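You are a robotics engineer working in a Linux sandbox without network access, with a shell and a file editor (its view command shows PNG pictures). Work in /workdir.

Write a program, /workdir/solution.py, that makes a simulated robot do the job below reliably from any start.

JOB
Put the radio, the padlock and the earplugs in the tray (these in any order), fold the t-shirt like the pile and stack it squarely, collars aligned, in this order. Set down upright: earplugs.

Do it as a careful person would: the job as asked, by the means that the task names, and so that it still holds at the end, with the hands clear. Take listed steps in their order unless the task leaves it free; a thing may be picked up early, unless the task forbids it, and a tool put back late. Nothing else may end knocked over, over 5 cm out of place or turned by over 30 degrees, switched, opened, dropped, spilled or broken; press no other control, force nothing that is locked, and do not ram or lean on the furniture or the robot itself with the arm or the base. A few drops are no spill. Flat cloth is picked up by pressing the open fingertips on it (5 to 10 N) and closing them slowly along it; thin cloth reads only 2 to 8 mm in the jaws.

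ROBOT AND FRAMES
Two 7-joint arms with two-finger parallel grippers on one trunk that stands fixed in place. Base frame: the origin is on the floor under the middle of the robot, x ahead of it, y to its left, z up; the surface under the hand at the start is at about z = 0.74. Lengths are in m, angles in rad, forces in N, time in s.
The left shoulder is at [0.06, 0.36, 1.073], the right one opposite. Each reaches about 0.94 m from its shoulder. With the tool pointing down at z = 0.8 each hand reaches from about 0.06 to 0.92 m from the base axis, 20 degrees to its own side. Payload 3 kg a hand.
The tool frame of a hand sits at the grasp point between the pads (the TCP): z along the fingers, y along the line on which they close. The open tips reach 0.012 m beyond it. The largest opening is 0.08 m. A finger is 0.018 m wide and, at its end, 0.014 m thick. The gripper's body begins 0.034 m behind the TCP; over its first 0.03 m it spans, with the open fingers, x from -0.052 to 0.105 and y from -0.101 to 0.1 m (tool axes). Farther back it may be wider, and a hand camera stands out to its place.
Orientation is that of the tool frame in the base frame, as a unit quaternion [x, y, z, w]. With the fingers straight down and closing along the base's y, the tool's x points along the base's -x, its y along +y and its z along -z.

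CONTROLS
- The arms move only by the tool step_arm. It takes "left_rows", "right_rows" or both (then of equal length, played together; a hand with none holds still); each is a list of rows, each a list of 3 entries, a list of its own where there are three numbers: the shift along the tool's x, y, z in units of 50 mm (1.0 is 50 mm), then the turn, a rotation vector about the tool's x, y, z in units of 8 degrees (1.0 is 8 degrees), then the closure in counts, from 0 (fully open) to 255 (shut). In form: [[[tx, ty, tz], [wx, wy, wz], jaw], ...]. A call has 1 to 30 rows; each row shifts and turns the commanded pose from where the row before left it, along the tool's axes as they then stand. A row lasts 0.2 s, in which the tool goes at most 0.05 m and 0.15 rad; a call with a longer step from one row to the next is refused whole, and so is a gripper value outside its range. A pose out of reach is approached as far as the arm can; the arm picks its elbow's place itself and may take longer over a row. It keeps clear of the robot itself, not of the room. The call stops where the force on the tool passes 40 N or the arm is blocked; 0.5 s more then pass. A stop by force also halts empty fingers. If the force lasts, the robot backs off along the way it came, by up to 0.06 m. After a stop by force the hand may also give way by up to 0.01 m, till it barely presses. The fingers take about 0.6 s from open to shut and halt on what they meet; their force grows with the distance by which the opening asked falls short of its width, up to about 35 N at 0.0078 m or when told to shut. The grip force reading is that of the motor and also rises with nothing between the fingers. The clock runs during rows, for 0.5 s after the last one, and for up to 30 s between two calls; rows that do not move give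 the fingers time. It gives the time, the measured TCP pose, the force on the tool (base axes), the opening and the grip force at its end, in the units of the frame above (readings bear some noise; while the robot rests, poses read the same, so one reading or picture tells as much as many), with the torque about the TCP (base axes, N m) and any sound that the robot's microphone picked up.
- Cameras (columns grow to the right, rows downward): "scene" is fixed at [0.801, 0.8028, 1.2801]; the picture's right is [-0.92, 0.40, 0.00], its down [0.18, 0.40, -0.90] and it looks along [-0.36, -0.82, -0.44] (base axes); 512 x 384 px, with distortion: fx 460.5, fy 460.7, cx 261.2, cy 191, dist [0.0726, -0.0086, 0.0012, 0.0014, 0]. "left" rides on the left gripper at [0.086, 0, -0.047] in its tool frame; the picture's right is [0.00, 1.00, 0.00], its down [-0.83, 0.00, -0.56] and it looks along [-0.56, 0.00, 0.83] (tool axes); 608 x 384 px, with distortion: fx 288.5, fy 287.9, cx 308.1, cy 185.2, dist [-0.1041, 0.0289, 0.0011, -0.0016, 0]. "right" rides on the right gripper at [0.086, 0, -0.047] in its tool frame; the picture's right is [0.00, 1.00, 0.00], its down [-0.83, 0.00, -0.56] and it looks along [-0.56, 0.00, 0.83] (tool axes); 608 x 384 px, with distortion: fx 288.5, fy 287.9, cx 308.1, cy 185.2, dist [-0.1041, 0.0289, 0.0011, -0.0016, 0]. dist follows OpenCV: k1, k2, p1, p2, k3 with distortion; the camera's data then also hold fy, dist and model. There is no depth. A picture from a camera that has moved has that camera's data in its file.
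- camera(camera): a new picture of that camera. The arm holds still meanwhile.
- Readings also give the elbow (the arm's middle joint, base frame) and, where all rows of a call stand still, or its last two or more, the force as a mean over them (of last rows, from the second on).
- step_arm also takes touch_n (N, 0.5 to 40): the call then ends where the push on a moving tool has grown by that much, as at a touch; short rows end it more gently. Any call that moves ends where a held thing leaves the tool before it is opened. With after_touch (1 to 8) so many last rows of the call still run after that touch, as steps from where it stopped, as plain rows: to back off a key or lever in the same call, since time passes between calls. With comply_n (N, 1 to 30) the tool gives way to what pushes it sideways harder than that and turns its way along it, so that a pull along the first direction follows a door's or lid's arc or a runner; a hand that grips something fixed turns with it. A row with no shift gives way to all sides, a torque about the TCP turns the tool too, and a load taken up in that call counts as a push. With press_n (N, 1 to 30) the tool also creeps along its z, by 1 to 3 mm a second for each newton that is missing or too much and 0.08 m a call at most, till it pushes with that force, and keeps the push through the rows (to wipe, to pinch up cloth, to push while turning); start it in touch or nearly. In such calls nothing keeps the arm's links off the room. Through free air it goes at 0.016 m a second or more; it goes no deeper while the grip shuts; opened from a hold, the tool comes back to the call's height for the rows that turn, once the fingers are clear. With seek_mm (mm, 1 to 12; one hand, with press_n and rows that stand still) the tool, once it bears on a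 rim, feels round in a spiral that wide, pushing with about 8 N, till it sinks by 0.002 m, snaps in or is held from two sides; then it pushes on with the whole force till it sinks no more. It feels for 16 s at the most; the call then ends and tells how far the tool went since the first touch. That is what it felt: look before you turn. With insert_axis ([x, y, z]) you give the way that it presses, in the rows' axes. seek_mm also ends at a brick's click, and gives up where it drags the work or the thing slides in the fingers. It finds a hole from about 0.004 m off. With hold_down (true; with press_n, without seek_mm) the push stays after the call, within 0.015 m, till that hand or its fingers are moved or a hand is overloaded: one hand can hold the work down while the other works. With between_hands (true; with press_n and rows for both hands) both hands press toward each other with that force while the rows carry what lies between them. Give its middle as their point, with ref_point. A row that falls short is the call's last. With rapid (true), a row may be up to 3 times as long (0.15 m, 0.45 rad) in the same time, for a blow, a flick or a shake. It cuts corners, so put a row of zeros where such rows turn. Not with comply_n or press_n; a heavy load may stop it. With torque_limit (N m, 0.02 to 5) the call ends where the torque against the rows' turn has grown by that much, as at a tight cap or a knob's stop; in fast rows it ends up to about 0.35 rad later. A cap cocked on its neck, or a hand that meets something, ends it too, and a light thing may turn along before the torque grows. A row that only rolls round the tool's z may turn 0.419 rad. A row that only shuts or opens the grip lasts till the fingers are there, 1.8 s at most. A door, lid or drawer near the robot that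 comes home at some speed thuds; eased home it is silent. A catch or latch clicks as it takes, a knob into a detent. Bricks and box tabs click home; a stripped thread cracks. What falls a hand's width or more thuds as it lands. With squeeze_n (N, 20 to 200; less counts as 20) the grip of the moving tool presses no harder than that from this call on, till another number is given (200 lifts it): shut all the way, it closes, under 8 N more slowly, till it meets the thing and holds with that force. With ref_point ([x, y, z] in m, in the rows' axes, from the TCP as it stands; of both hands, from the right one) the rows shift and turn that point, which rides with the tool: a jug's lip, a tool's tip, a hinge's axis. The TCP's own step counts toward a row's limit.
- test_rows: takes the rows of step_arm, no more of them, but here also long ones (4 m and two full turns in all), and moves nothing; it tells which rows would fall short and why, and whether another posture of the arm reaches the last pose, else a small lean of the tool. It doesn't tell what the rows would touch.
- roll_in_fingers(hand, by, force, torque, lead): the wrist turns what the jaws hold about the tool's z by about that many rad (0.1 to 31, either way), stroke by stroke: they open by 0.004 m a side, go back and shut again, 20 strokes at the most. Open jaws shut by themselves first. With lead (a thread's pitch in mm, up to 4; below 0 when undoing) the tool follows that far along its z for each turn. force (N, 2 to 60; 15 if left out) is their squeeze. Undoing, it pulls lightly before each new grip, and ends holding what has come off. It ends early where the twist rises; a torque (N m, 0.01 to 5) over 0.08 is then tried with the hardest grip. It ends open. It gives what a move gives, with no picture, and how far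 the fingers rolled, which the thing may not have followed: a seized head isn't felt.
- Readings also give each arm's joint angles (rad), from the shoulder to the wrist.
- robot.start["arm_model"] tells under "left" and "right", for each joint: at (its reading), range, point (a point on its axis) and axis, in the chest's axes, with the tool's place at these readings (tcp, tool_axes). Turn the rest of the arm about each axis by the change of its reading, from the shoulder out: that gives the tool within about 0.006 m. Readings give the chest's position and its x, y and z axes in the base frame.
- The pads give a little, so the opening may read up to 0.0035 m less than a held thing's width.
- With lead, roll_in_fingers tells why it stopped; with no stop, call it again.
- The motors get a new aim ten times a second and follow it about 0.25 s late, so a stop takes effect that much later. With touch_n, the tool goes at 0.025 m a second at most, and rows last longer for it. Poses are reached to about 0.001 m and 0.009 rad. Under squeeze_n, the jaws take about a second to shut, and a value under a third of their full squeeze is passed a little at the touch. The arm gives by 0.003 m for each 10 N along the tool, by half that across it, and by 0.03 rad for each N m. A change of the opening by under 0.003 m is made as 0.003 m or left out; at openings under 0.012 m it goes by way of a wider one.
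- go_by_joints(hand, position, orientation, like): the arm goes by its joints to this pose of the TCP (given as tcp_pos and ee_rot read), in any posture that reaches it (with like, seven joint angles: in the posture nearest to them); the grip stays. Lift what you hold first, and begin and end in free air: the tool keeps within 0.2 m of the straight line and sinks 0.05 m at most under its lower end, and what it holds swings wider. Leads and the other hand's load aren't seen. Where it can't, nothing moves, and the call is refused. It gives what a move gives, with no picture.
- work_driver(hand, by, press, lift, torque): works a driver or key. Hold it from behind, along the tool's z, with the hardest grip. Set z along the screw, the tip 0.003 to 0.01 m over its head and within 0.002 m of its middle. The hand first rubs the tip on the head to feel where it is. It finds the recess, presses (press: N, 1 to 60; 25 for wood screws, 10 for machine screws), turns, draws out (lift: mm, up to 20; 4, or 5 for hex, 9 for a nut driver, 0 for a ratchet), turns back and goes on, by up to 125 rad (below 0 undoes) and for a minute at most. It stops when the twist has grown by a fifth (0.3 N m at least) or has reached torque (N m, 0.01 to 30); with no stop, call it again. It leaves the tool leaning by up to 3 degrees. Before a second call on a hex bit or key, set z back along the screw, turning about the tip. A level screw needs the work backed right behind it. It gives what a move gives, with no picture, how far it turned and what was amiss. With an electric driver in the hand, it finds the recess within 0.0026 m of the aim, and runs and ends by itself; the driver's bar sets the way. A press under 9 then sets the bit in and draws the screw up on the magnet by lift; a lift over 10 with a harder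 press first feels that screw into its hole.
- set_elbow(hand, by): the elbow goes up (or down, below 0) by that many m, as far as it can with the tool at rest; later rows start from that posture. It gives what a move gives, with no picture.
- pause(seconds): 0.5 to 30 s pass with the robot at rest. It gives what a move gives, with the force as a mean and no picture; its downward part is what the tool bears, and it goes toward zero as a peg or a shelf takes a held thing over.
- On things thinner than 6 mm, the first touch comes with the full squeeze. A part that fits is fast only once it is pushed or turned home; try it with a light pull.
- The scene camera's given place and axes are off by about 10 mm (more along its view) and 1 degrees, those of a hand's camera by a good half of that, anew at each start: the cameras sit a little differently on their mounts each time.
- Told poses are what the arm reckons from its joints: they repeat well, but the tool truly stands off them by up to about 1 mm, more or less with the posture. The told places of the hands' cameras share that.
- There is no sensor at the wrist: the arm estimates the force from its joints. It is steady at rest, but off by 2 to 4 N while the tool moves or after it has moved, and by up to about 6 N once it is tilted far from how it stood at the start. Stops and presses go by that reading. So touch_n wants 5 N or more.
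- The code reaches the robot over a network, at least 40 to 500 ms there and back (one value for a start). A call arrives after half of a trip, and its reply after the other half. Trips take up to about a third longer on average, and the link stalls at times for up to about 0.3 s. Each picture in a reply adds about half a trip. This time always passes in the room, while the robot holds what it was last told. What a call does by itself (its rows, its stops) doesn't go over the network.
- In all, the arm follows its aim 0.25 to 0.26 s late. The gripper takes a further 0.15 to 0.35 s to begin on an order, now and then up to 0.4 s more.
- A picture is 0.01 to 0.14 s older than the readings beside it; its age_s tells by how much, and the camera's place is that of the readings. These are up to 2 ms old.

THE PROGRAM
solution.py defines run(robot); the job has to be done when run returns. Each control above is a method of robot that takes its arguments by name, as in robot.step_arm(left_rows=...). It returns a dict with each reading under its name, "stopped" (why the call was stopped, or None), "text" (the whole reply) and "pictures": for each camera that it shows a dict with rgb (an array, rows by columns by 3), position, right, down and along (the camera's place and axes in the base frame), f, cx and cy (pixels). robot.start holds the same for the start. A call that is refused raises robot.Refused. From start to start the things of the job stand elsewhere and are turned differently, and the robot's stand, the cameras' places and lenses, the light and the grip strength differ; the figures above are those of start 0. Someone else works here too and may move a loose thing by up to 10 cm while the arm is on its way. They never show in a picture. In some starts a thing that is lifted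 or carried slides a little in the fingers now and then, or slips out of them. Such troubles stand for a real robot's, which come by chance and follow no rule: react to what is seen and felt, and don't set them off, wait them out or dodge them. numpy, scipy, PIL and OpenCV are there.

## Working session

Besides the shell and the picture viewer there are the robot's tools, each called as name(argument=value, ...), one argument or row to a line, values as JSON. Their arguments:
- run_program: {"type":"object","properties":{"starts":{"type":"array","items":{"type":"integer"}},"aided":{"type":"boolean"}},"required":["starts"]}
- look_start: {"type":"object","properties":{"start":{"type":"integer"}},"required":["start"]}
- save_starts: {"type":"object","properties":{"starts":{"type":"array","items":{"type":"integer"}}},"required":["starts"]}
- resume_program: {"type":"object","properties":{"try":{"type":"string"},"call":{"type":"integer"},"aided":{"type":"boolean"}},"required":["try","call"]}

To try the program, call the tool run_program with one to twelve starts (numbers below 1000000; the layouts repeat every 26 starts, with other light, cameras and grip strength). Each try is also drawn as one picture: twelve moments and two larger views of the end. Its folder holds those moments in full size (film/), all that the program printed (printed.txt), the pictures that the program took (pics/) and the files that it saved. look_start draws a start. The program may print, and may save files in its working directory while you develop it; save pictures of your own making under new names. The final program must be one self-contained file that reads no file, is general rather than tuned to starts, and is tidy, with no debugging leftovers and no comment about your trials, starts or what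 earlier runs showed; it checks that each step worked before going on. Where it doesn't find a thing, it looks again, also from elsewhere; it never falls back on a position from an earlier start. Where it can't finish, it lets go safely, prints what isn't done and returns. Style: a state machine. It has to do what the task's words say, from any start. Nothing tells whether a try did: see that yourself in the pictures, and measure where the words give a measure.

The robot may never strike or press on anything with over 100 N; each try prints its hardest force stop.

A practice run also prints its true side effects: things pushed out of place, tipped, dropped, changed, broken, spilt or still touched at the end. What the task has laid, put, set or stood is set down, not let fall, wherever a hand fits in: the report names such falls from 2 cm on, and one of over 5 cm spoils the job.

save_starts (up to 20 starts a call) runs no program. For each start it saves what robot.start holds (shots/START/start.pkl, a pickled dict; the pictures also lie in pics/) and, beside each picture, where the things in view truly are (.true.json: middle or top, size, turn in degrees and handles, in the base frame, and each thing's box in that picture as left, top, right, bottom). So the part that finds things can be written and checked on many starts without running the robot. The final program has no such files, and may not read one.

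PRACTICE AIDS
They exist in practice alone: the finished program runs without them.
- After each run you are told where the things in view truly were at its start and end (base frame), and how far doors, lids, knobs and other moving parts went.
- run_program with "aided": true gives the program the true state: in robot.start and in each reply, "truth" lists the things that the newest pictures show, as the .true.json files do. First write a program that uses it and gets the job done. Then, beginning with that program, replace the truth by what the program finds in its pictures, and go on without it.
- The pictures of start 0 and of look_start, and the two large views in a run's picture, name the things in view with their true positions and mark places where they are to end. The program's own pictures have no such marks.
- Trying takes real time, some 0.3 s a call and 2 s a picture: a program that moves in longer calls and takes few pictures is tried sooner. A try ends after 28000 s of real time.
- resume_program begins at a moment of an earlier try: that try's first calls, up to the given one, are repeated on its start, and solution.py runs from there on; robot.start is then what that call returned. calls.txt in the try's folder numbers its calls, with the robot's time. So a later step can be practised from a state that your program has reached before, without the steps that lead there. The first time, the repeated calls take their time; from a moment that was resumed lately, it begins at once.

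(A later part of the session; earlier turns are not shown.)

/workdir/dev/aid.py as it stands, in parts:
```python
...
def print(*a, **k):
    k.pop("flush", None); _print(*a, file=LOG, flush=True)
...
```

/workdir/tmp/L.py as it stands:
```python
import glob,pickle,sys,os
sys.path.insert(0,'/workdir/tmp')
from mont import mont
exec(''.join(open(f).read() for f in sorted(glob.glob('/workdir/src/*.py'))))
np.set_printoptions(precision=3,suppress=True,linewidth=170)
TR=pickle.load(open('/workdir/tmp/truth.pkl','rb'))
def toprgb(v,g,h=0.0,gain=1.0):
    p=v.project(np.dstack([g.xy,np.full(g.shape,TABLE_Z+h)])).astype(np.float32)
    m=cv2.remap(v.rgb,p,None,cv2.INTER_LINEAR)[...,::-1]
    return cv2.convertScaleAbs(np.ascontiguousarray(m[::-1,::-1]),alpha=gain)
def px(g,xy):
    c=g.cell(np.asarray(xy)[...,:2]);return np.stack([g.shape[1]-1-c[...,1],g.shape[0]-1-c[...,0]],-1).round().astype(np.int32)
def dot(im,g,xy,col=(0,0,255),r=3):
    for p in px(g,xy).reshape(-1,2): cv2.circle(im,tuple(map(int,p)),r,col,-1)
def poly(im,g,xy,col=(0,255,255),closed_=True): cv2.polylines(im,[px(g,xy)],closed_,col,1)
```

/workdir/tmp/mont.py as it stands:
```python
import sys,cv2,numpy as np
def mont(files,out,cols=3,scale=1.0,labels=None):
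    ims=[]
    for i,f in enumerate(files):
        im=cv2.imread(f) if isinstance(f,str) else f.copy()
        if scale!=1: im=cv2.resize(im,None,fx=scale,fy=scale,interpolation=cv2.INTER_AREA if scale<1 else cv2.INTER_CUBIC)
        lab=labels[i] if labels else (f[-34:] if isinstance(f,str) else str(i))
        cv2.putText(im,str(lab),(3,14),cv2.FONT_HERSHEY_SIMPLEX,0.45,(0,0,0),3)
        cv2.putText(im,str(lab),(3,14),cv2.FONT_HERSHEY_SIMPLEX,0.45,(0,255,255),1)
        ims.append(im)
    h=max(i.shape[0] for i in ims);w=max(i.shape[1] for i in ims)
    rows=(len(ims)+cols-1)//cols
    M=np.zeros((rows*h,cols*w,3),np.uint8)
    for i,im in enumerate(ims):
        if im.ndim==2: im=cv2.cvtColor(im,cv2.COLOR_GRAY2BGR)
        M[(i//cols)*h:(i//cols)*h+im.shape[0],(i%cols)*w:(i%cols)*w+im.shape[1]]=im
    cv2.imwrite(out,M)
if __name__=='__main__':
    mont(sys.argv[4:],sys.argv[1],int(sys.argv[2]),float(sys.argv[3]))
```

```bash
cd /workdir && ls runs | tail -30; cat tmp/V.py tmp/S.py tmp/sh.sh tmp/lg.sh tmp/M.py; ls runs/015_start11; export PYTHONPATH=$PYTHONPATH:tmp; tmp/sh.sh 015_start11 | cut -c1-330
```

```text
007_start8
007_start9
008_start1
008_start12
008_start2
008_start22
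008_start3
008_start9
009_start1
009_start12
009_start2
009_start22
009_start3
009_start9
010_start1
010_start12
010_start18
010_start2
010_start22
010_start9
011_start12
012_start12
013_start12
014_start12
015_start0
015_start1
015_start10
015_start11
015_start19
015_start9
from S import *
# V.py cols size run[:states] ... : top views of each look of the shirt (two views merged)
cols,size=int(sys.argv[1]),int(sys.argv[2]); ims=[]
for a in sys.argv[3:]:
    r,*f=a.split(':'); S=[x for x in shots(r) if x['hand']!='scene' and x['state'] in ('read_shirt','line_up','check_stack','stack','fold_side','fold_half')]
    groups=[]
    for x in S:
        if groups and x['n']==groups[-1][-1]['n']+1 and x['hand']!=groups[-1][-1]['hand']: groups[-1].append(x)
        else: groups.append([x])
    idx=range(len(groups))
    if f: idx=[i for p in f[0].split(',') for i in (list(idx)[slice(*[int(q) if q else None for q in p.split('..')])] if '..' in p else [list(idx)[int(p)]])]
    for i in idx:
        G=groups[i]; t=G[-1]['truth'].get('blue t-shirt'); c=np.array(t['centre'][:2])
        small=t['lies_open']<0.4; h=t['centre'][2]-TABLE_Z+(0.006 if small else 0)
        half=0.19 if small else 0.29
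        g=Grid.around(c,half-1e-6,2*half/size)
        V=[view(x) for x in G]; im=toprgb(V[0],g,h)
        if len(V)>1:
            other=toprgb(V[1],g,h).astype(float); ok=[v.top(g,h).seen[::-1,::-1] for v in V]
            both=ok[0]&ok[1]
            if both.sum()>100: other*=im[both].mean(0)/other[both].mean(0)
            use=(ok[1]&(~ok[0]|(g.xy[::-1,::-1,1]<c[1]-0.0)))
            im[use]=other.clip(0,255)[use]
        im=cv2.convertScaleAbs(im,alpha=150/max(40,np.median(im[size//3:-size//3,size//3:-size//3,0]))*1.15)
        dot(im,g,np.array(t['own_corners']+[t['neck']]),(0,0,255),2)
        p=G[-1]['truth'].get('folded blue t-shirt')
        if p and small: poly(im,g,rectangle(np.array(p['centre'][:2])-0.006*heading(math.radians(p['yaw']+90)),math.radians(p['yaw']+90),(0.11,0.1)))
        cv2.putText(im,f"{r[4:]} {i} #{G[0]['n']} {G[0]['state']}",(3,12),0,0.45,(0,0,0),1); ims.append(im[:size,:size])
while len(ims)%cols: ims.append(np.zeros_like(ims[0]))
cv2.imwrite('tmp/a.png',np.vstack([np.hstack(ims[i:i+cols]) for i in range(0,len(ims),cols)]))
from L import *
import zlib
def shots(run):
    out=[]
    with open(f'/workdir/runs/{run}/shots.pkl','rb') as f:
        while True:
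            try: out.append(pickle.load(f))
            except EOFError: break
    return out
def rgb(s): return cv2.imdecode(s['png'],cv2.IMREAD_COLOR)
def view(s):
    v=View(dict(s['pic'],rgb=rgb(s)),s['hand'],s['gap'])
    v.mount(s['mount']); v.clear=np.unpackbits(s['clear'])[:v.clear.size].reshape(v.clear.shape)>0
    return v
def unplain(o):
    if isinstance(o, Counter): return o
    if isinstance(o, dict):
        if "__kind__" in o: return [k for k in ITEMS if k.name == o["__kind__"]][0]
        d = {k: unplain(v) for k, v in o.items() if k != "__class__"}
        if "__class__" in o:
            x = object.__new__(globals()[o["__class__"]]); x.__dict__.update(d); return x
        return d
    if isinstance(o, (list, tuple)): return type(o)(unplain(v) for v in o)
    return o
def job(run,n=None):
    fs=sorted(glob.glob(f'/workdir/runs/{run}/state_*.pkl'),key=lambda f:int(f.split('_')[-1][:-4]))
    f=fs[-1] if n is None else [x for x in fs if int(x.split('_')[-1][:-4])<=n][-1]
    return unplain(pickle.loads(zlib.decompress(open(f,'rb').read()))[1])
if __name__=='__main__':
    # S.py out cols scale run:idx,idx ...
    ims=[];labs=[]
    for a in sys.argv[4:]:
        r,i=a.split(':');S=shots(r)
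        if i[0].isalpha(): i=','.join(str(k) for k,x in enumerate(S) if x['state'] in i.split(',') or x['state']+'/'+x['hand'][0] in i.split(',')) or '9999'
        idx=range(*[int(x) if x else len(S) for x in i.split('..')]) if '..' in i else map(int,i.split(','))
        for k in idx:
            if k<len(S): ims.append(rgb(S[k])[...,::-1].copy());labs.append(f"{r[4:]} {k} #{S[k]['n']} {S[k]['state']} {S[k]['hand'][0]}")
    mont(ims,sys.argv[1],int(sys.argv[2]),float(sys.argv[3]),labs)
def marked(x,scale=1.0,gain=1.6):
    im=cv2.convertScaleAbs(rgb(x)[...,::-1].copy(),alpha=gain);im=cv2.resize(im,None,fx=scale,fy=scale,interpolation=cv2.INTER_CUBIC)
    if x['hand']!='scene':
        t=x['truth']['blue t-shirt'];v=view(x)
        for p,n in zip(v.project(np.array(t['own_corners']+[t['neck']]))*scale,('H1','H2','B','A','N')):
            cv2.circle(im,tuple(map(int,p)),3,(0,0,255),-1);cv2.putText(im,n,(int(p[0])+4,int(p[1])),0,0.5,(0,255,255),1)
    return im
#!/bin/bash
for r in "$@"; do echo "== $r"; grep -E "SHIRT|TROUBLE|  area|stopped in" runs/$r/log.txt | grep -v "touch_n" | sed 's/array//g; s/np.float64//g; s/[()]//g; s/ PILE.*//; s/ pile .*//; s/  */ /g; s/, /,/g; s/0\./\./g' | paste -sd' ' | sed 's/ SHIRT/\n/g; s/TROUBLE/\nTROUBLE/g; s/ #/\n  #/g' | cut -c1-260; done
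#!/bin/bash
# lg.sh run from-state : compact log
sed -n "/STATE $2/,\$p" runs/$1/log.txt | grep -v " look " | sed -e 's/ step / /; s/{.rapid.: True}/R/; s/the commanded pose.*//; s/  */ /g; s/\. / /g; s/\.\]/]/g' | cut -c1-${3:-190}
from S import *
# M.py cols scale run:idx,idx ...  (marked with truth)
ims=[];labs=[]
for a in sys.argv[3:]:
    r,i=a.split(':');S=shots(r)
    if i[0].isalpha(): i=','.join(str(k) for k,x in enumerate(S) if x['state'] in i.split(',') or x['state']+'/'+x['hand'][0] in i.split(',')) or '9999'
    idx=range(*[int(x) if x else len(S) for x in i.split('..')]) if '..' in i else map(int,i.split(','))
    for k in idx:
        if k<len(S):
            x=S[k]
            ims.append(marked(x,1.0,1.4) if 'blue t-shirt' in x['truth'] else cv2.convertScaleAbs(rgb(x)[...,::-1].copy(),alpha=1.4));labs.append(f"{r[4:]} {k} #{x['n']} {x['state']} {x['hand'][0]}")
mont(ims,'tmp/a.png',int(sys.argv[1]),float(sys.argv[2]),labs)
calls.txt
film
film.png
log.txt
pics
printed.txt
shots.pkl
solution.py
state_0.pkl
state_101.pkl
state_105.pkl
state_110.pkl
state_114.pkl
state_119.pkl
state_123.pkl
state_128.pkl
state_132.pkl
state_137.pkl
state_14.pkl
state_141.pkl
state_146.pkl
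state_150.pkl
state_159.pkl
state_166.pkl
state_169.pkl
state_174.pkl
state_20.pkl
state_26.pkl
state_27.pkl
state_34.pkl
state_40.pkl
state_41.pkl
state_47.pkl
state_52.pkl
state_53.pkl
state_62.pkl
state_68.pkl
state_69.pkl
state_75.pkl
state_82.pkl
state_87.pkl
state_90.pkl
state_94.pkl
== 015_start11

 -> take_tip [[.633,.084,.002],[.71,.053,.004],[.724,-.002,.001],[.637,.156,.001],[.816,.086,.009]] open .18 top .828 c [.714,.084]  area .025 sheet None packet None drag None 
 -> shake_out [[.466,-.204,.002],[.51,.112,.001],[.747,.231,.011],[.707,-.232,.007],[.592,.013,.006]] open .59 top .78 c [.642,-.014]  area .1088 sheet None packet None drag None 
 -> fold_side [[.397,-.177,.002],[.416,.136,.002],[.678,.179,.007],[.732,-.19,.001],[.817,.057,.002]] open .85 top .773 c [.606,.022]  area .1546 sheet [.594,.03 ],[.47 ,.352],.127 packet None drag None 
 -> fold_side [[.396,-.176,.002],[.422,.136,.002],[.672,.127,.014],[.735,-.189,.001],[.816,.065,.002]] open .74 top .779 c [.608,.011]  area .1303 sheet [.588,.035],[.47 ,.352],.152 packet None drag None 
 -> fold_side [[.416,-.171,.011],[.421,.136,.002],[.672,.143,.018],[.694,.038,.011],[.816,.065,.002]] open .57 top .779 c [.603,.04]  area .0997 sheet [.588,.035],[.47 ,.352],.15 packet None drag None 
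 -> fold_side [[.418,-.179,.011],[.393,.121,.002],[.663,.143,.018],[.69,.039,.011],[.811,.072,.002]] open .56 top .779 c [.597,.035]  area .0949 sheet [.583,.038],[.47 ,.352],.167 packet None drag None 
 -> fold_half [[.397,-.072,.018],[.393,.121,.002],[.663,.143,.018],[.689,.039,.011],[.811,.072,.002]] open .54 top .779 c [.597,.037]  area .0912 sheet [.584,.038],[.47 ,.352],.167 packet None drag None 
 -> line_up [[.397,-.065,.012],[.391,.125,.002],[.462,.111,.017],[.464,.001,.012],[.359,-.004,-.009]] open .28 top .784 c [.465,.02]  area .0412 sheet None packet [.469,.016],[.202,.229],-2.901 drag None 
 -> line_up [[.621,.093,.013],[.626,-.098,.002],[.542,-.08,.017],[.55,.033,.011],[.664,.029,.002]] open .29 top .783 c [.547,.014]  area .0411 sheet None packet [.538,.016],[.202,.228],.079 drag 1,.0 
 -> line_up [[.627,.19,.013],[.615,-.003,.002],[.534,.024,.017],[.55,.136,.01],[.667,.122,.002]] open .29 top .783 c [.546,.117]  area .0501 sheet None packet [.545,.121],[.214,.231],.079 drag 1,.0 
 -> stack [[.627,.19,.013],[.615,-.003,.002],[.534,.024,.017],[.55,.136,.01],[.667,.122,.002]] open .29 top .783 c [.546,.117]  area .0506 sheet None packet [.547,.12 ],[.217,.23 ],.107 drag 1,.0 
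 -> finish [[.839,.451,.057],[.795,.262,.007],[.722,.282,.056],[.757,.394,.06],[.868,.375,.043]] open .28 top .823 c [.748,.377]  area .0506 sheet None packet [.547,.12 ],[.217,.23 ],.107 drag 1,.0
```

```bash
cd /workdir && export PYTHONPATH=$PYTHONPATH:tmp; python3 tmp/V.py 4 380 015_start11:1..8,-1 015_start10:2,4,6,-1; cat tmp/L.py; tail -3 runs/015_start11/log.txt | cut -c1-1500
```

```text
import glob,pickle,sys,os
sys.path.insert(0,'/workdir/tmp')
from mont import mont
exec(''.join(open(f).read() for f in sorted(glob.glob('/workdir/src/*.py'))))
np.set_printoptions(precision=3,suppress=True,linewidth=170)
TR=pickle.load(open('/workdir/tmp/truth.pkl','rb'))
def toprgb(v,g,h=0.0,gain=1.0):
    p=v.project(np.dstack([g.xy,np.full(g.shape,TABLE_Z+h)])).astype(np.float32)
    m=cv2.remap(v.rgb,p,None,cv2.INTER_LINEAR)[...,::-1]
    return cv2.convertScaleAbs(np.ascontiguousarray(m[::-1,::-1]),alpha=gain)
def px(g,xy):
    c=g.cell(np.asarray(xy)[...,:2]);return np.stack([g.shape[1]-1-c[...,1],g.shape[0]-1-c[...,0]],-1).round().astype(np.int32)
def dot(im,g,xy,col=(0,0,255),r=3):
    for p in px(g,xy).reshape(-1,2): cv2.circle(im,tuple(map(int,p)),r,col,-1)
def poly(im,g,xy,col=(0,255,255),closed_=True): cv2.polylines(im,[px(g,xy)],closed_,col,1)
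   SHIRT -> finish [[0.839, 0.451, 0.057], [0.795, 0.262, 0.007], [0.722, 0.282, 0.056], [0.757, 0.394, 0.06], [0.868, 0.375, 0.043]] open 0.28 top 0.823 c [0.748, 0.377] PILE [([0.756, 0.391], -83.0), ([0.768, 0.4], -86.0)]
   area 0.0506 sheet None packet (array([0.547, 0.12 ]), array([0.217, 0.23 ]), np.float64(0.107)) drag (1, np.float64(0.0)) pile (array([0.756, 0.388]), array([0.223, 0.198]), np.float64(0.079))
{'name': 'blue t-shirt', 'centre': [0.748, 0.377, 0.795], 'corners': [[0.644, 0.271, 0.797], [0.851, 0.283, 0.798], [0.848, 0.492, 0.788], [0.653, 0.484, 0.788]], 'top_z': 0.823, 'own_corners': [[0.839, 0.451, 0.797], [0.795, 0.262, 0.747], [0.722, 0.282, 0.796], [0.757, 0.394, 0.8]], 'lies_open': 0.28, 'neck': [0.868, 0.375, 0.783]}
```

View /workdir/tmp/a.png

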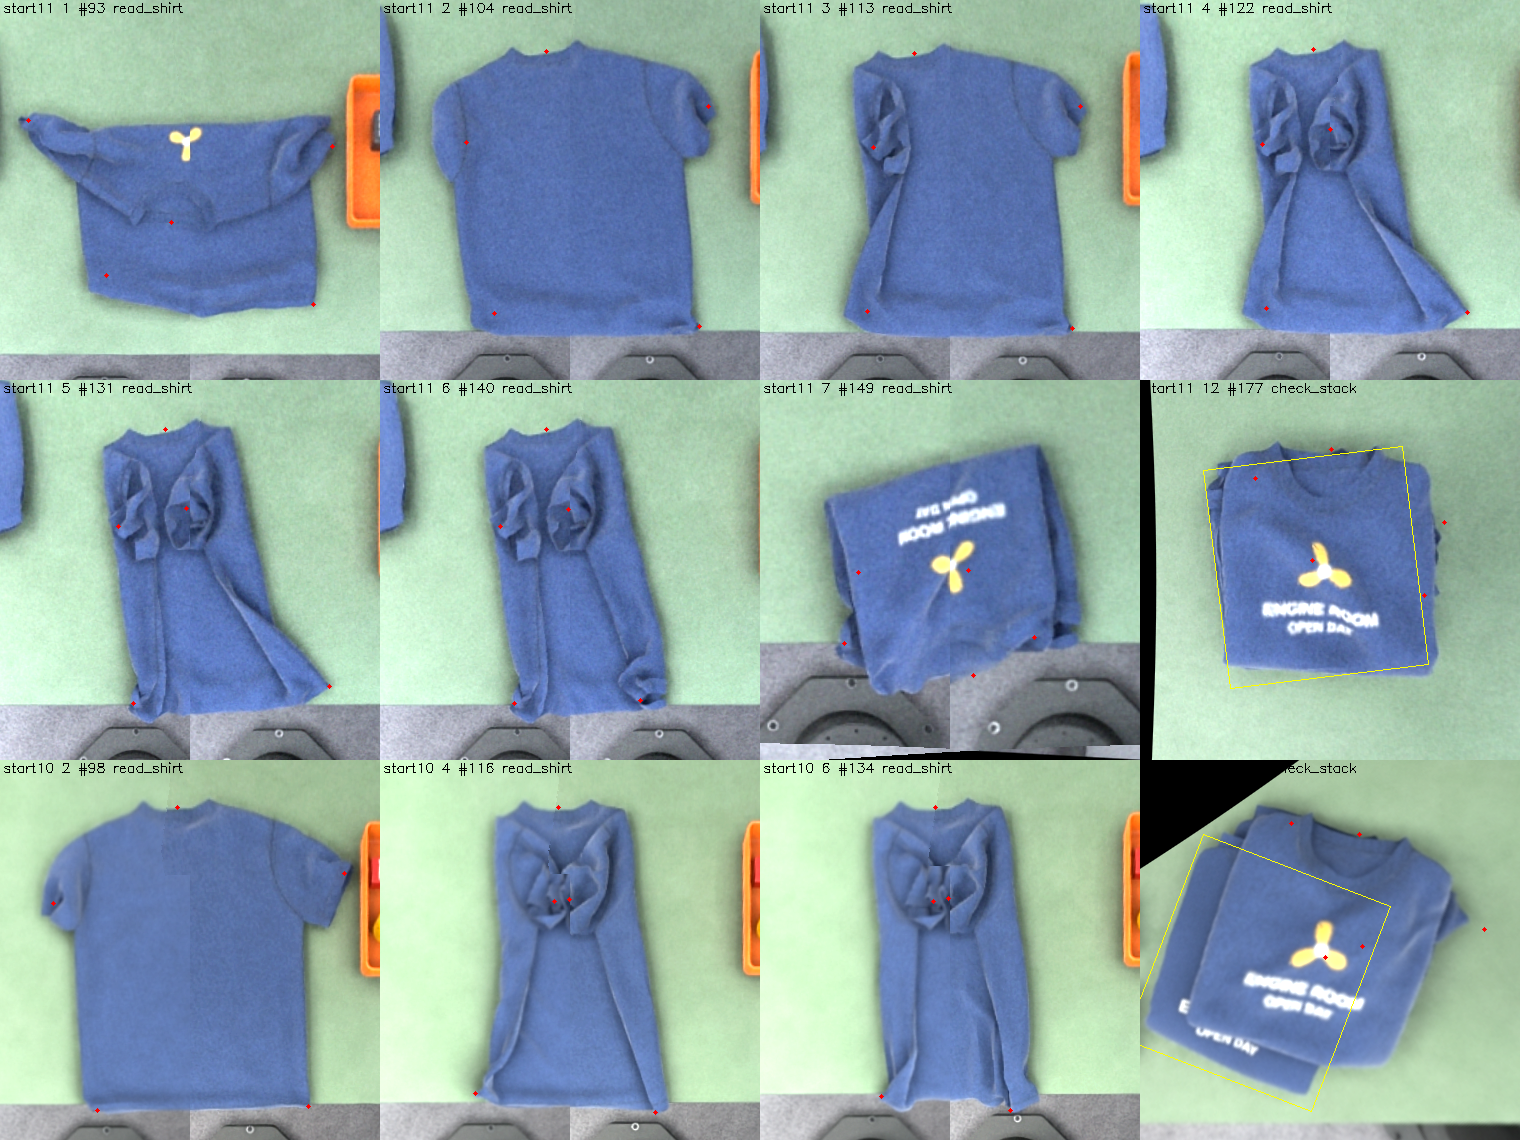

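```bash
cd /workdir && export PYTHONPATH=$PYTHONPATH:tmp; python3 tmp/M.py 4 0.62 015_start11:line_up 015_start10:line_up 015_start1:line_up; cat > tmp/q1.py <<'E'
from L import *
print(type(TR), list(TR)[:3])
for s in range(26):
    T=TR[s]
    T=T if isinstance(T,dict) else {t['name']:t for t in T}
    t=T['blue t-shirt'];K=np.array(t['own_corners']);c=np.array(t['centre'][:2])
    print(s,'c',c,'A',K[3,:2]-c,'B',K[2,:2]-c,'rA %.2f'%np.linalg.norm(K[3,:2]-(0.06,-0.36)),'rB_left %.2f'%np.linalg.norm(K[2,:2]-(0.06,0.36)), K[2:,2])
E
python3 tmp/q1.py
```

```text
<class 'dict'> [3, 13, 23]
0 c [0.75  0.031] A [-0.085  0.062] B [ 0.021 -0.084] rA 0.76 rB_left 0.82 [0.741 0.741]
1 c [ 0.709 -0.026] A [-0.022  0.103] B [-0.041 -0.076] rA 0.76 rB_left 0.76 [0.741 0.741]
2 c [0.631 0.039] A [-0.056  0.088] B [-0.011 -0.086] rA 0.71 rB_left 0.69 [0.741 0.741]
3 c [0.594 0.023] A [-0.088  0.057] B [ 0.026 -0.083] rA 0.63 rB_left 0.70 [0.741 0.741]
4 c [0.722 0.061] A [-0.045  0.094] B [-0.021 -0.084] rA 0.80 rB_left 0.75 [0.741 0.741]
5 c [0.723 0.127] A [-0.047  0.094] B [-0.019 -0.084] rA 0.85 rB_left 0.72 [0.741 0.741]
6 c [0.649 0.078] A [-0.064  0.083] B [-0.003 -0.086] rA 0.74 rB_left 0.69 [0.741 0.741]
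7 c [0.701 0.033] A [-0.07   0.079] B [ 0.002 -0.086] rA 0.74 rB_left 0.76 [0.741 0.741]
8 c [ 0.723 -0.021] A [-0.059  0.087] B [-0.007 -0.086] rA 0.74 rB_left 0.81 [0.741 0.741]
9 c [ 0.667 -0.166] A [-0.02   0.103] B [-0.042 -0.075] rA 0.66 rB_left 0.82 [0.741 0.741]
10 c [0.609 0.081] A [-0.047  0.094] B [-0.019 -0.084] rA 0.73 rB_left 0.64 [0.741 0.741]
11 c [0.714 0.084] A [-0.077  0.072] B [ 0.01  -0.086] rA 0.77 rB_left 0.76 [0.741 0.741]
12 c [0.484 0.048] A [-0.052  0.091] B [-0.014 -0.085] rA 0.62 rB_left 0.57 [0.741 0.741]
13 c [0.653 0.144] A [-0.072  0.077] B [ 0.004 -0.086] rA 0.78 rB_left 0.67 [0.741 0.741]
14 c [0.686 0.159] A [-0.059  0.086] B [-0.008 -0.087] rA 0.83 rB_left 0.68 [0.741 0.741]
15 c [0.753 0.137] A [-0.031  0.1  ] B [-0.033 -0.08 ] rA 0.89 rB_left 0.73 [0.741 0.741]
16 c [0.658 0.071] A [-0.034  0.099] B [-0.03  -0.081] rA 0.77 rB_left 0.68 [0.741 0.741]
17 c [0.528 0.002] A [-0.054  0.09 ] B [-0.013 -0.086] rA 0.61 rB_left 0.64 [0.741 0.741]
18 c [ 0.707 -0.076] A [-0.06   0.086] B [-0.006 -0.086] rA 0.69 rB_left 0.83 [0.741 0.741]
19 c [0.759 0.129] A [-0.032  0.1  ] B [-0.032 -0.08 ] rA 0.89 rB_left 0.74 [0.741 0.741]
20 c [ 0.647 -0.019] A [-0.087  0.058] B [ 0.025 -0.083] rA 0.64 rB_left 0.77 [0.741 0.741]
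21 c [0.607 0.508] A [-0.105 -0.003] B [ 0.067 -0.055] rA 0.97 rB_left 0.62 [0.741 0.741]
22 c [0.688 0.041] A [-0.072  0.077] B [ 0.004 -0.086] rA 0.73 rB_left 0.75 [0.741 0.741]
23 c [ 0.723 -0.01 ] A [-0.051  0.092] B [-0.016 -0.085] rA 0.75 rB_left 0.79 [0.741 0.741]
24 c [0.737 0.002] A [-0.086  0.06 ] B [ 0.023 -0.083] rA 0.73 rB_left 0.83 [0.741 0.741]
25 c [ 0.569 -0.146] A [-0.07   0.078] B [ 0.003 -0.087] rA 0.53 rB_left 0.78 [0.741 0.741]
```

View /workdir/tmp/a.png

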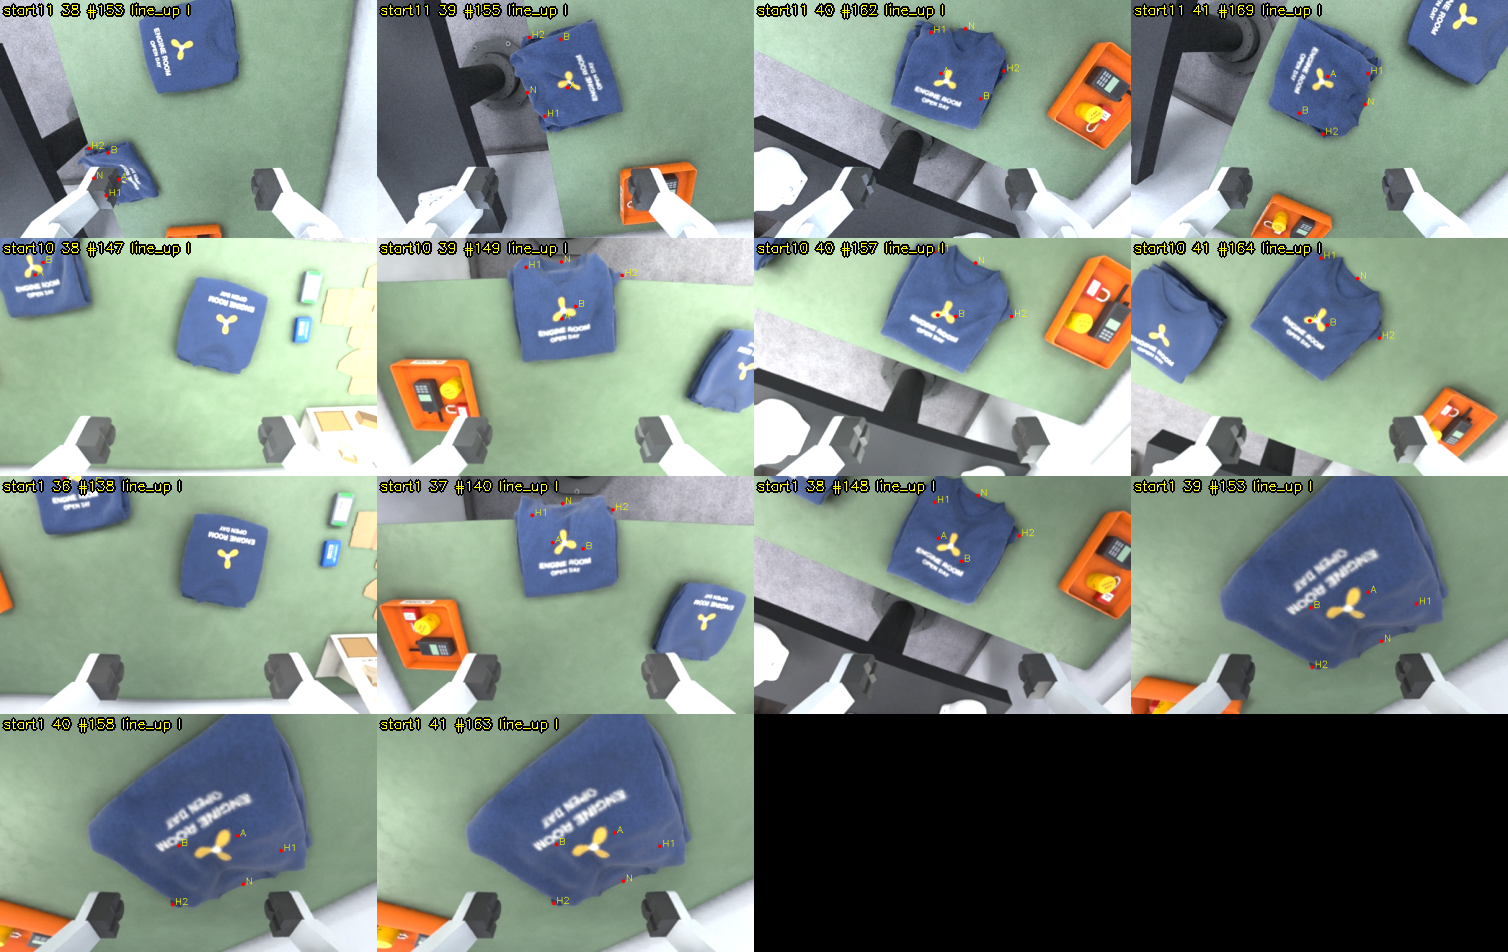

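```bash
cd /workdir && export PYTHONPATH=$PYTHONPATH:tmp; python3 tmp/V.py 4 380 015_start11:0 015_start10:0..2 015_start19:0 015_start0:0..3 015_start9:0..3 015_start1:1..3; cat dev/x7.py | head -80
```

```text
def slide2(s, h, start, path, force, height):
    b = s.body
    b.travel({h: [raised(start, height + 0.08), raised(start, height + 0.04)]}, speed=0.35, spin=1.6, opening=0.08)
    b.move({h: [raised(start, height)]}, speed=0.15)
    here = b.pose(h)
    steps = b.sample({h: [raised(p, here[2] - TABLE_Z) for p in path]}, 0.01, 0.07)[h]
    b.play({h: [here] * 3 + steps}, {h: [b.jaws[h]] * (3 + len(steps))}, press_n=force)
    b.move({h: [raised(b.pose(h), 0.3)]}, speed=0.3)
    b.look(h)
def nudge(s):
    b = s.body
    log("pile", s.pile.centre, s.pile.angle, s.pile.half)
    c = np.array([0.596, 0.44])
    s.slide2("left", pose(c, 0, -1.57), [pose(c + (0, 0.03), 0, -1.57)], 3, 0.066); T(s, "slid"); log(b.robot.truth["blue t-shirt"])
    c = c + (0, 0.03)
    s.slide2("left", pose(c, 0, -1.57), [pose(c, 0, -1.57 - 0.3)], 3, 0.066); T(s, "twisted"); log(b.robot.truth["blue t-shirt"])
    s.slide2("left", pose(c, 0, -1.57), [pose(c + (0.025, 0), 0, -1.57 + 0.15)], 3, 0.066); T(s, "both"); log(b.robot.truth["blue t-shirt"])
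    return "finish"
Job.nudge = nudge; Job.slide2 = slide2
```

View /workdir/tmp/a.png

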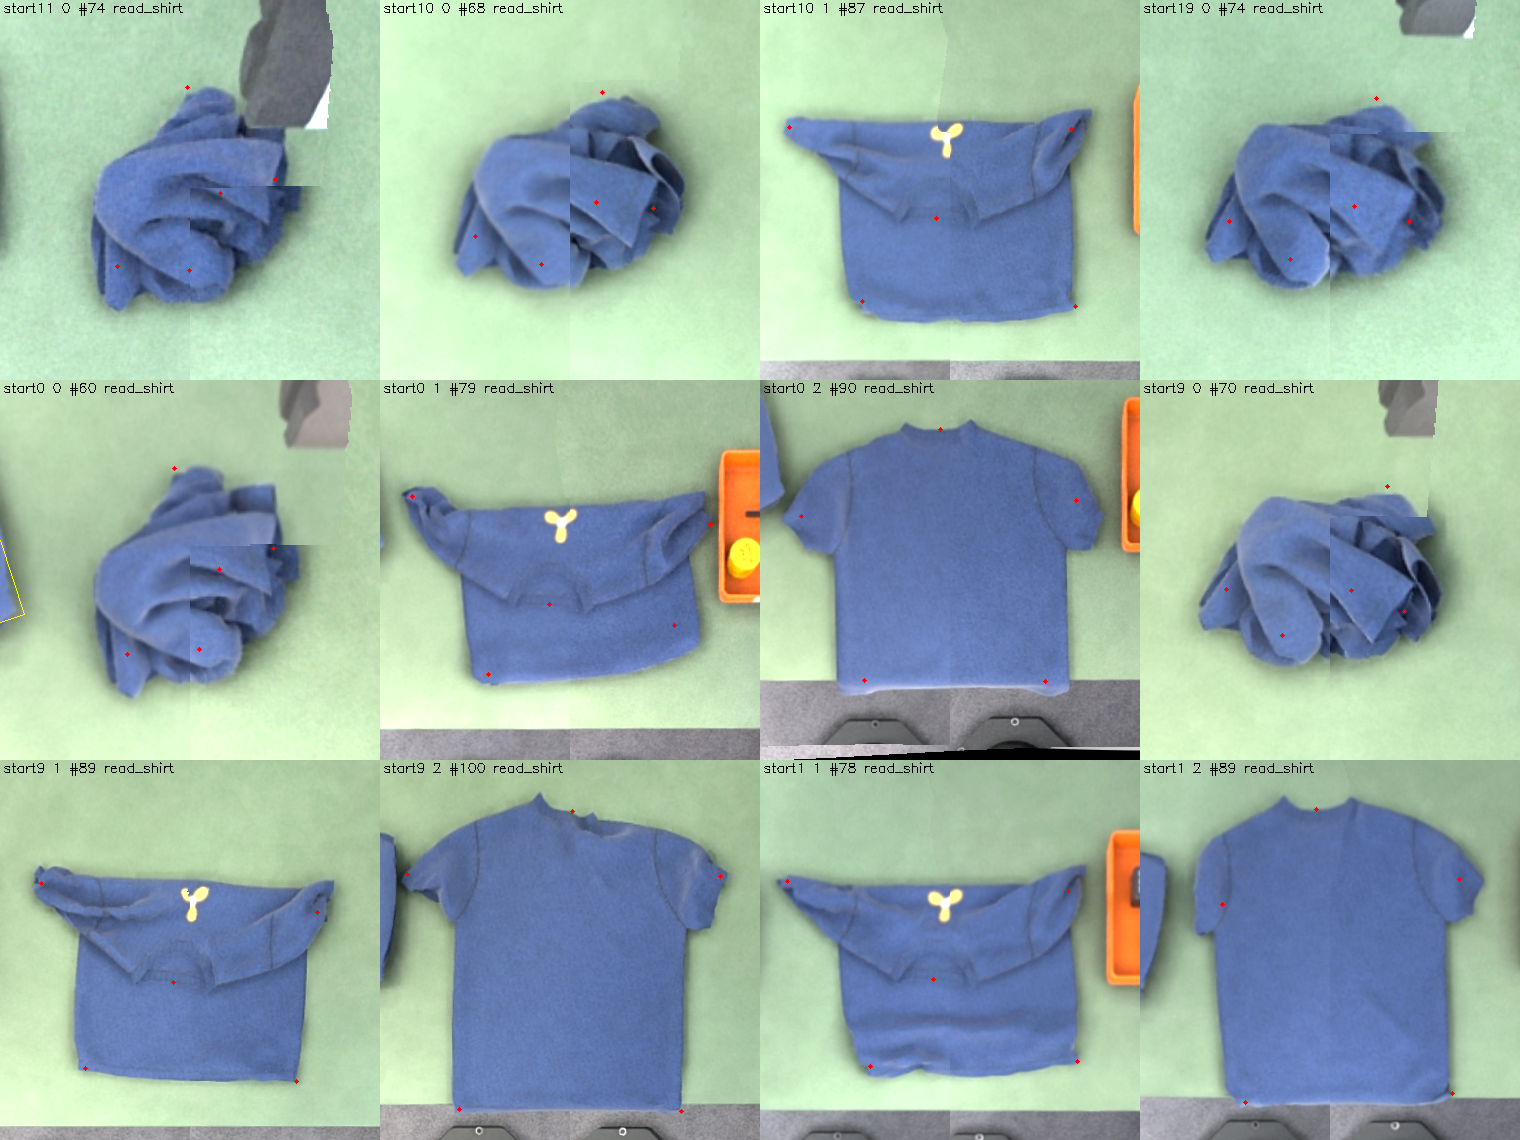

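```bash
cd /workdir && tmp/lg.sh 015_start10 line_up 230 | tail -32; tmp/lg.sh 015_start19 take_tip 200 | head -30; grep -n "slide\|stopped" runs/015_start9/log.txt | tail -5 | cut -c1-200;  tmp/lg.sh 015_start9 fold_half 200 | head -12; cat dev/x6.py
```

```text
 #151 [262.7|1084] n=2 l:[0.473 0.001 0.764] g80.1 F[0 1 1] 
 #152 [269.3|1151] n=30 {'press_n': 4} l:[0.539 0 0.761] g79.8 F[ 0 -0 4] 
 #153 [270.3|1162] n=2 {'press_n': 4} l:[0.538 0.001 0.762] g80.1 F[-1 -1 4] 
 #154 [271.6|1170] n=3 l:[0.538 0.001 0.879] g80.1 F[ 1 -1 1] 
 SHIRT -> line_up [[0.662, 0.07, 0.006], [0.603, -0.146, 0.009], [0.552, -0.026, 0.009], [0.539, 0.014, 0.013], [0.675, -0.02, 0.002]] open 0.32 top 0.778 c [0.548, -0.001] PILE [([0.618, 0.471], -103.0), ([0.627, 0.469], -105.0)]
 area 0.0424 sheet None packet (array([0.538, 0.001]), array([0.204, 0.231]), np.float64(-0.246)) drag (-1, np.float64(-0.0)) pile (array([0.614, 0.467]), array([0.221, 0.198]), np.float64(-0.246))
STATE line_up after #154 cpu 21.5
 #155 [272.5|1171] n=1 l:[0.538 0.001 0.911] g80.1 F[-2 -1 0] 
 #156 [274.7|1173] go_b n= {'hand': 'left'} l:[ 0.532 -0.001 1.1 ] g80.1 F[-1 -1 1] r:[ 0.42 -0.32 1.08] g80.1 F[-1 -1 -1] 
 #158 [277.2|1178] n=7 R l:[ 0.557 -0 0.81 ] g80.1 F[-1 -0 0] 
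 #159 [278.2|1182] n=2 l:[ 0.555 -0 0.765] g80.1 F[-0 -0 1] 
 #160 [282.0|1218] n=15 {'press_n': 4} l:[0.8 0.16 0.76] g80.1 F[-2 -1 2] 
 #161 [283.3|1226] n=3 l:[0.799 0.16 0.878] g80.1 F[-2 -0 3] 
 SHIRT -> line_up [[0.914, 0.214, 0.007], [0.823, 0.007, 0.009], [0.793, 0.134, 0.01], [0.784, 0.175, 0.013], [0.915, 0.123, 0.002]] open 0.32 top 0.777 c [0.79, 0.158] PILE [([0.618, 0.471], -103.0), ([0.627, 0.469], -105.0)]
 area 0.056 sheet None packet (array([0.8 , 0.159]), array([0.238, 0.236]), np.float64(-0.246)) drag (-1, np.float64(-0.0)) pile (array([0.614, 0.467]), array([0.221, 0.198]), np.float64(-0.246))
STATE line_up after #161 cpu 21.9
 #162 [284.4|1227] n=1 l:[0.8 0.159 0.91 ] g80.1 F[-0 0 1] 
 #163 [287.3|1230] go_b n= {'hand': 'left'} l:[0.795 0.156 1.1 ] g80.1 F[-2 0 1] r:[ 0.42 -0.32 1.08] g80.1 F[-2 3 0] 
 SHIRT -> stack [[0.914, 0.214, 0.007], [0.823, 0.007, 0.009], [0.793, 0.134, 0.01], [0.784, 0.175, 0.013], [0.915, 0.123, 0.002]] open 0.32 top 0.777 c [0.79, 0.158] PILE [([0.618, 0.471], -103.0), ([0.627, 0.469], -105.0)]
 area 0.0564 sheet None packet (array([0.798, 0.163]), array([0.241, 0.226]), np.float64(-0.216)) drag (-1, np.float64(-0.0)) pile (array([0.614, 0.467]), array([0.221, 0.198]), np.float64(-0.246))
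STATE stack after #164 cpu 22.4
 #165 [289.6|1234] n=5 R l:[0.716 0.28 0.798] g39.9 F[ 1 1 -1] 
 #166 [290.7|1240] n=2 l:[0.716 0.281 0.763] g39.9 F[-1 2 3] 
 #167 [293.5|1263] n=11 {'press_n': 8} l:[0.729 0.265 0.76 ] g4.6 F[-1 2 9] 
 #168 [298.4|1300] n=21 l:[0.537 0.586 0.811] g4.6 F[-1 -0 0] 
 #169 [299.6|1311] n=3 l:[0.536 0.587 0.814] g39.5 F[-0 1 -1] 
STATE check_stack after #169 cpu 22.6
 #170 [300.9|1317] n=3 l:[0.535 0.587 0.909] g39.5 F[-0 1 0] 
 #171 [302.3|1319] go_b n= {'hand': 'left'} l:[0.609 0.463 1.101] g39.5 F[-0 -1 0] r:[ 0.42 -0.32 1.08] g80.1 F[-0 1 0] 
 SHIRT -> finish [[0.724, 0.502, 0.034], [0.618, 0.309, 0.009], [0.601, 0.431, 0.053], [0.59, 0.468, 0.056], [0.713, 0.434, 0.022]] open 0.3 top 0.812 c [0.598, 0.464] PILE [([0.58, 0.534], -111.0), ([0.62, 0.482], -107.0)]
 area 0.0564 sheet None packet (array([0.798, 0.163]), array([0.241, 0.226]), np.float64(-0.216)) drag (-1, np.float64(-0.0)) pile (array([0.614, 0.467]), array([0.221, 0.198]), np.float64(-0.246))
{'name': 'blue t-shirt', 'centre': [0.598, 0.464, 0.783], 'corners': [[0.468, 0.408, 0.764], [0.651, 0.316, 0.742], [0.736, 0.537, 0.773], [0.53, 0.603, 0.796]], 'top_z': 0.812, 'own_corners': [[0.724, 0.502, 0.774], [0.618, 0.309
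STATE take_tip after #75 cpu 12.9
 #76 [122.1|193] go_b n= {'hand': 'left'} l:[0.42 0.4 1.08] g56.3 F[ 2 2 -2] r:[ 0.618 -0.136 1.19 ] g56.3 F[-1 -0 0] 
 #77 [126.1|204] n=15 R r:[0.717 0.234 0.853] g30.1 F[ 1 -2 -0] stopped in row 12 (right hand): the force on the tool passed its limit
TROUBLE take_tip the arm did not get there (stopped in row 12 (right hand): the force on the tool passed its limit at 40 N (the readings are from after the stop); 
 #78 [126.9|211] n=19 r:[0.717 0.234 0.853] g30.1 F[ 1 -3 -1] stopped in row 1 (right hand): the arm was blocked; 
STATE read_shirt after #78 cpu 13.3
 #79 [128.0|221] n=19 r:[0.717 0.235 0.855] g30.1 F[-0 -2 -1] stopped in row 2 (right hand): the arm was blocked; 
TROUBLE read_shirt the arm did not get there (stopped in row 2 (right hand): the arm was blocked; 
 #80 [128.9|230] n=19 r:[0.719 0.235 0.86 ] g30.1 F[-0 -1 -0] stopped in row 2 (right hand): the force on the tool passed its limit 
 SHIRT -> read_shirt [[0.689, 0.168, 0.002], [0.742, 0.104, 0.004], [0.727, 0.049, 0.001], [0.727, 0.229, 0.001], [0.85, 0.082, 0.009]] open 0.18 top 0.827 c [0.76, 0.13] PILE [([0.847, 0.517], -76.0)
 area 0.0308 sheet None packet None drag None pile (array([0.831, 0.51 ]), array([0.221, 0.195]), np.float64(0.194))
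STATE read_shirt after #80 cpu 13.6
 #81 [130.2|240] n=19 r:[0.724 0.236 0.872] g30.1 F[ 0 -1 -1] stopped in row 2 (right hand): the arm was blocked (forearm on somethi
TROUBLE read_shirt the arm did not get there (stopped in row 2 (right hand): the arm was blocked (forearm on something outside); 
 #82 [131.0|247] n=30 r:[0.726 0.235 0.871] g30.1 F[-1 -2 0] stopped in row 1 (right hand): the arm was blocked; 
 SHIRT -> read_shirt [[0.689, 0.168, 0.002], [0.742, 0.104, 0.004], [0.727, 0.049, 0.001], [0.727, 0.229, 0.001], [0.85, 0.082, 0.009]] open 0.18 top 0.827 c [0.76, 0.13] PILE [([0.847, 0.517], -76.0)
 area 0.0308 sheet None packet None drag None pile (array([0.831, 0.51 ]), array([0.221, 0.195]), np.float64(0.194))
STATE read_shirt after #82 cpu 13.9
 #83 [132.5|263] n=19 r:[0.724 0.237 0.879] g30.1 F[1 2 1] stopped in row 2 (right hand): the arm was blocked (forearm on somethi
TROUBLE read_shirt the arm did not get there (stopped in row 2 (right hand): the arm was blocked (forearm on something outside); 
 #84 [133.7|273] n=30 r:[0.724 0.237 0.88 ] g30.1 F[ 0 -1 -2] stopped in row 2 (right hand): the arm was blocked; 
 SHIRT -> read_shirt [[0.689, 0.168, 0.002], [0.741, 0.104, 0.004], [0.727, 0.049, 0.001], [0.727, 0.229, 0.001], [0.85, 0.082, 0.009]] open 0.18 top 0.827 c [0.76, 0.13] PILE [([0.847, 0.517], -76.0)
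 area 0.0308 sheet None packet None drag None pile (array([0.831, 0.51 ]), array([0.221, 0.195]), np.float64(0.194))
STATE read_shirt after #84 cpu 14.2
 #85 [135.2|279] n=30 r:[0.723 0.237 0.883] g30.1 F[-1 -0 0] stopped in row 2 (right hand): the arm was blocked (forearm on somethi
TROUBLE read_shirt the arm did not get there (stopped in row 2 (right hand): the arm was blocked (forearm on something outside); 
 SHIRT -> read_shirt [[0.689, 0.168, 0.002], [0.742, 0.104, 0.004], [0.727, 0.049, 0.001], [0.727, 0.229, 0.001], [0.85, 0.082, 0.009]] open 0.18 top 0.827 c [0.76, 0.13] PILE [([0.847, 0.517], -76.0)
 area 0.0308 sheet None packet None drag None pile (array([0.831, 0.51 ]), array([0.221, 0.195]), np.float64(0.194))
STATE read_shirt after #85 cpu 14.5
 #86 [136.8|286] n=30 r:[0.723 0.237 0.883] g30.1 F[-1 -2 -1] stopped in row 2 (right hand): the arm was blocked (forearm on somethi
24:  #19 [37.2|70] step n=4 {'touch_n': 8} r:[ 0.459 -0.468  0.767] g72.0 F[0. 1. 3.] stopped in row 4 (right hand): the force on the tool passed its limit 
44:  #34 [57.5|104] step n=6 {'touch_n': 6} r:[ 0.727 -0.637  0.76 ] g49.8 F[ 2.  1. -1.] stopped in row 6 (right hand): the force on the tool changed by as muc
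62:  #48 [80.3|138] step n=11 {'touch_n': 6} r:[ 0.653 -0.681  0.76 ] g37.6 F[-0. -2.  1.] stopped in row 11 (right hand): the force on the tool changed by as mu
80:  #62 [104.2|173] step n=11 {'touch_n': 6} r:[ 0.642 -0.626  0.772] g40.9 F[1. 0. 1.] stopped in row 11 (right hand): the force on the tool changed by as mu
STATE fold_half after #128 cpu 19.4
 #129 [221.0|877] n=7 R r:[ 0.609 -0.13 0.81 ] g79.8 F[ 0 -0 0] 
 #130 [222.0|883] n=2 r:[ 0.608 -0.128 0.763] g79.8 F[0 0 2] 
 #131 [224.2|906] n=8 {'press_n': 4} r:[ 0.598 -0.018 0.756] g79.8 F[-0 -1 1] 
 #132 [225.4|917] n=3 r:[ 0.598 -0.019 0.88 ] g79.8 F[ 1 1 -0] 
STATE read_shirt after #132 cpu 19.7
 #133 [227.6|924] n=6 R l:[0.518 0.004 1.19 ] g80.0 F[-1 -1 0] r:[ 0.583 -0.087 0.94 ] g79.8 F[1 1 1] 
 #134 [228.4|925] n=1 l:[0.518 0.004 1.19 ] g80.0 F[-2 -1 1] 
 #135 [231.2|927] go_b n= {'hand': 'right'} l:[0.518 0.004 1.19 ] g80.0 F[-3 0 2] r:[ 0.518 -0.375 1.19 ] g79.8 F[-0 -1 -1] 
 SHIRT -> take_tip [[0.399, -0.226, 0.015], [0.381, -0.028, 0.012], [0.7, -0.045, 0.017], [0.725, -0.13, 0.017], [0.836, -0.12, 0.002]] open 0.61 top 0.78 c [0.622, -0.108] PILE [([0.685, 0.224], -92.
 area 0.1043 sheet None packet None drag None pile (array([0.677, 0.221]), array([0.219, 0.198]), np.float64(-0.08))

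def drag(s):
    b = s.body; u, v, Y = s.table.inward, s.table.left, s.table.yaw; p = s.pile
    sh, box = s.packet([b.look("left")], p.point(-0.2, -0.225)); T(s, "slid")
    d = heading(box.angle + 0.78)
    C = sh.outline[np.argmax(sh.outline @ d)]
    y = s.near_yaw("left", C, angle_of(d) + QUARTER, math.pi, Y - 0.8)
    S = C - 0.035 * d
    b.travel({"right": [pose(s.table.place(0.15, -0.05), 0.36, Y + 1.1, 0.1)]}, speed=0.4, spin=1.5)
    s.pinch({"left": (pose(S, 0.017, y), d)}, 0.04, press=8)
    G = p.point(*box.local(S)) + 0.02 * d
    for leg in LEGS:
        s.carry({"left": [pose(S + f * (G - S), h, y) for f, h in leg[1:]]}, speed=leg[0])
        watch(s, leg[-1])
    s.release(["left"], 0.04)
    h = b.pose("left")
    b.move({"left": [raised(h, 0.2)]}, speed=0.2)
    s.overlook(p.centre, 0.33, ["left"]); T(s, "end"); log(b.robot.truth.get("blue t-shirt"))
    return "finish"
Job.drag = drag
LEGS = [(0.15, (0.05, 0.08), (0.4, 0.15)), (0.15, (0.65, 0.18)), (0.15, (0.83, 0.18)), (0.15, (0.93, 0.13), (1.0, 0.072))]
```

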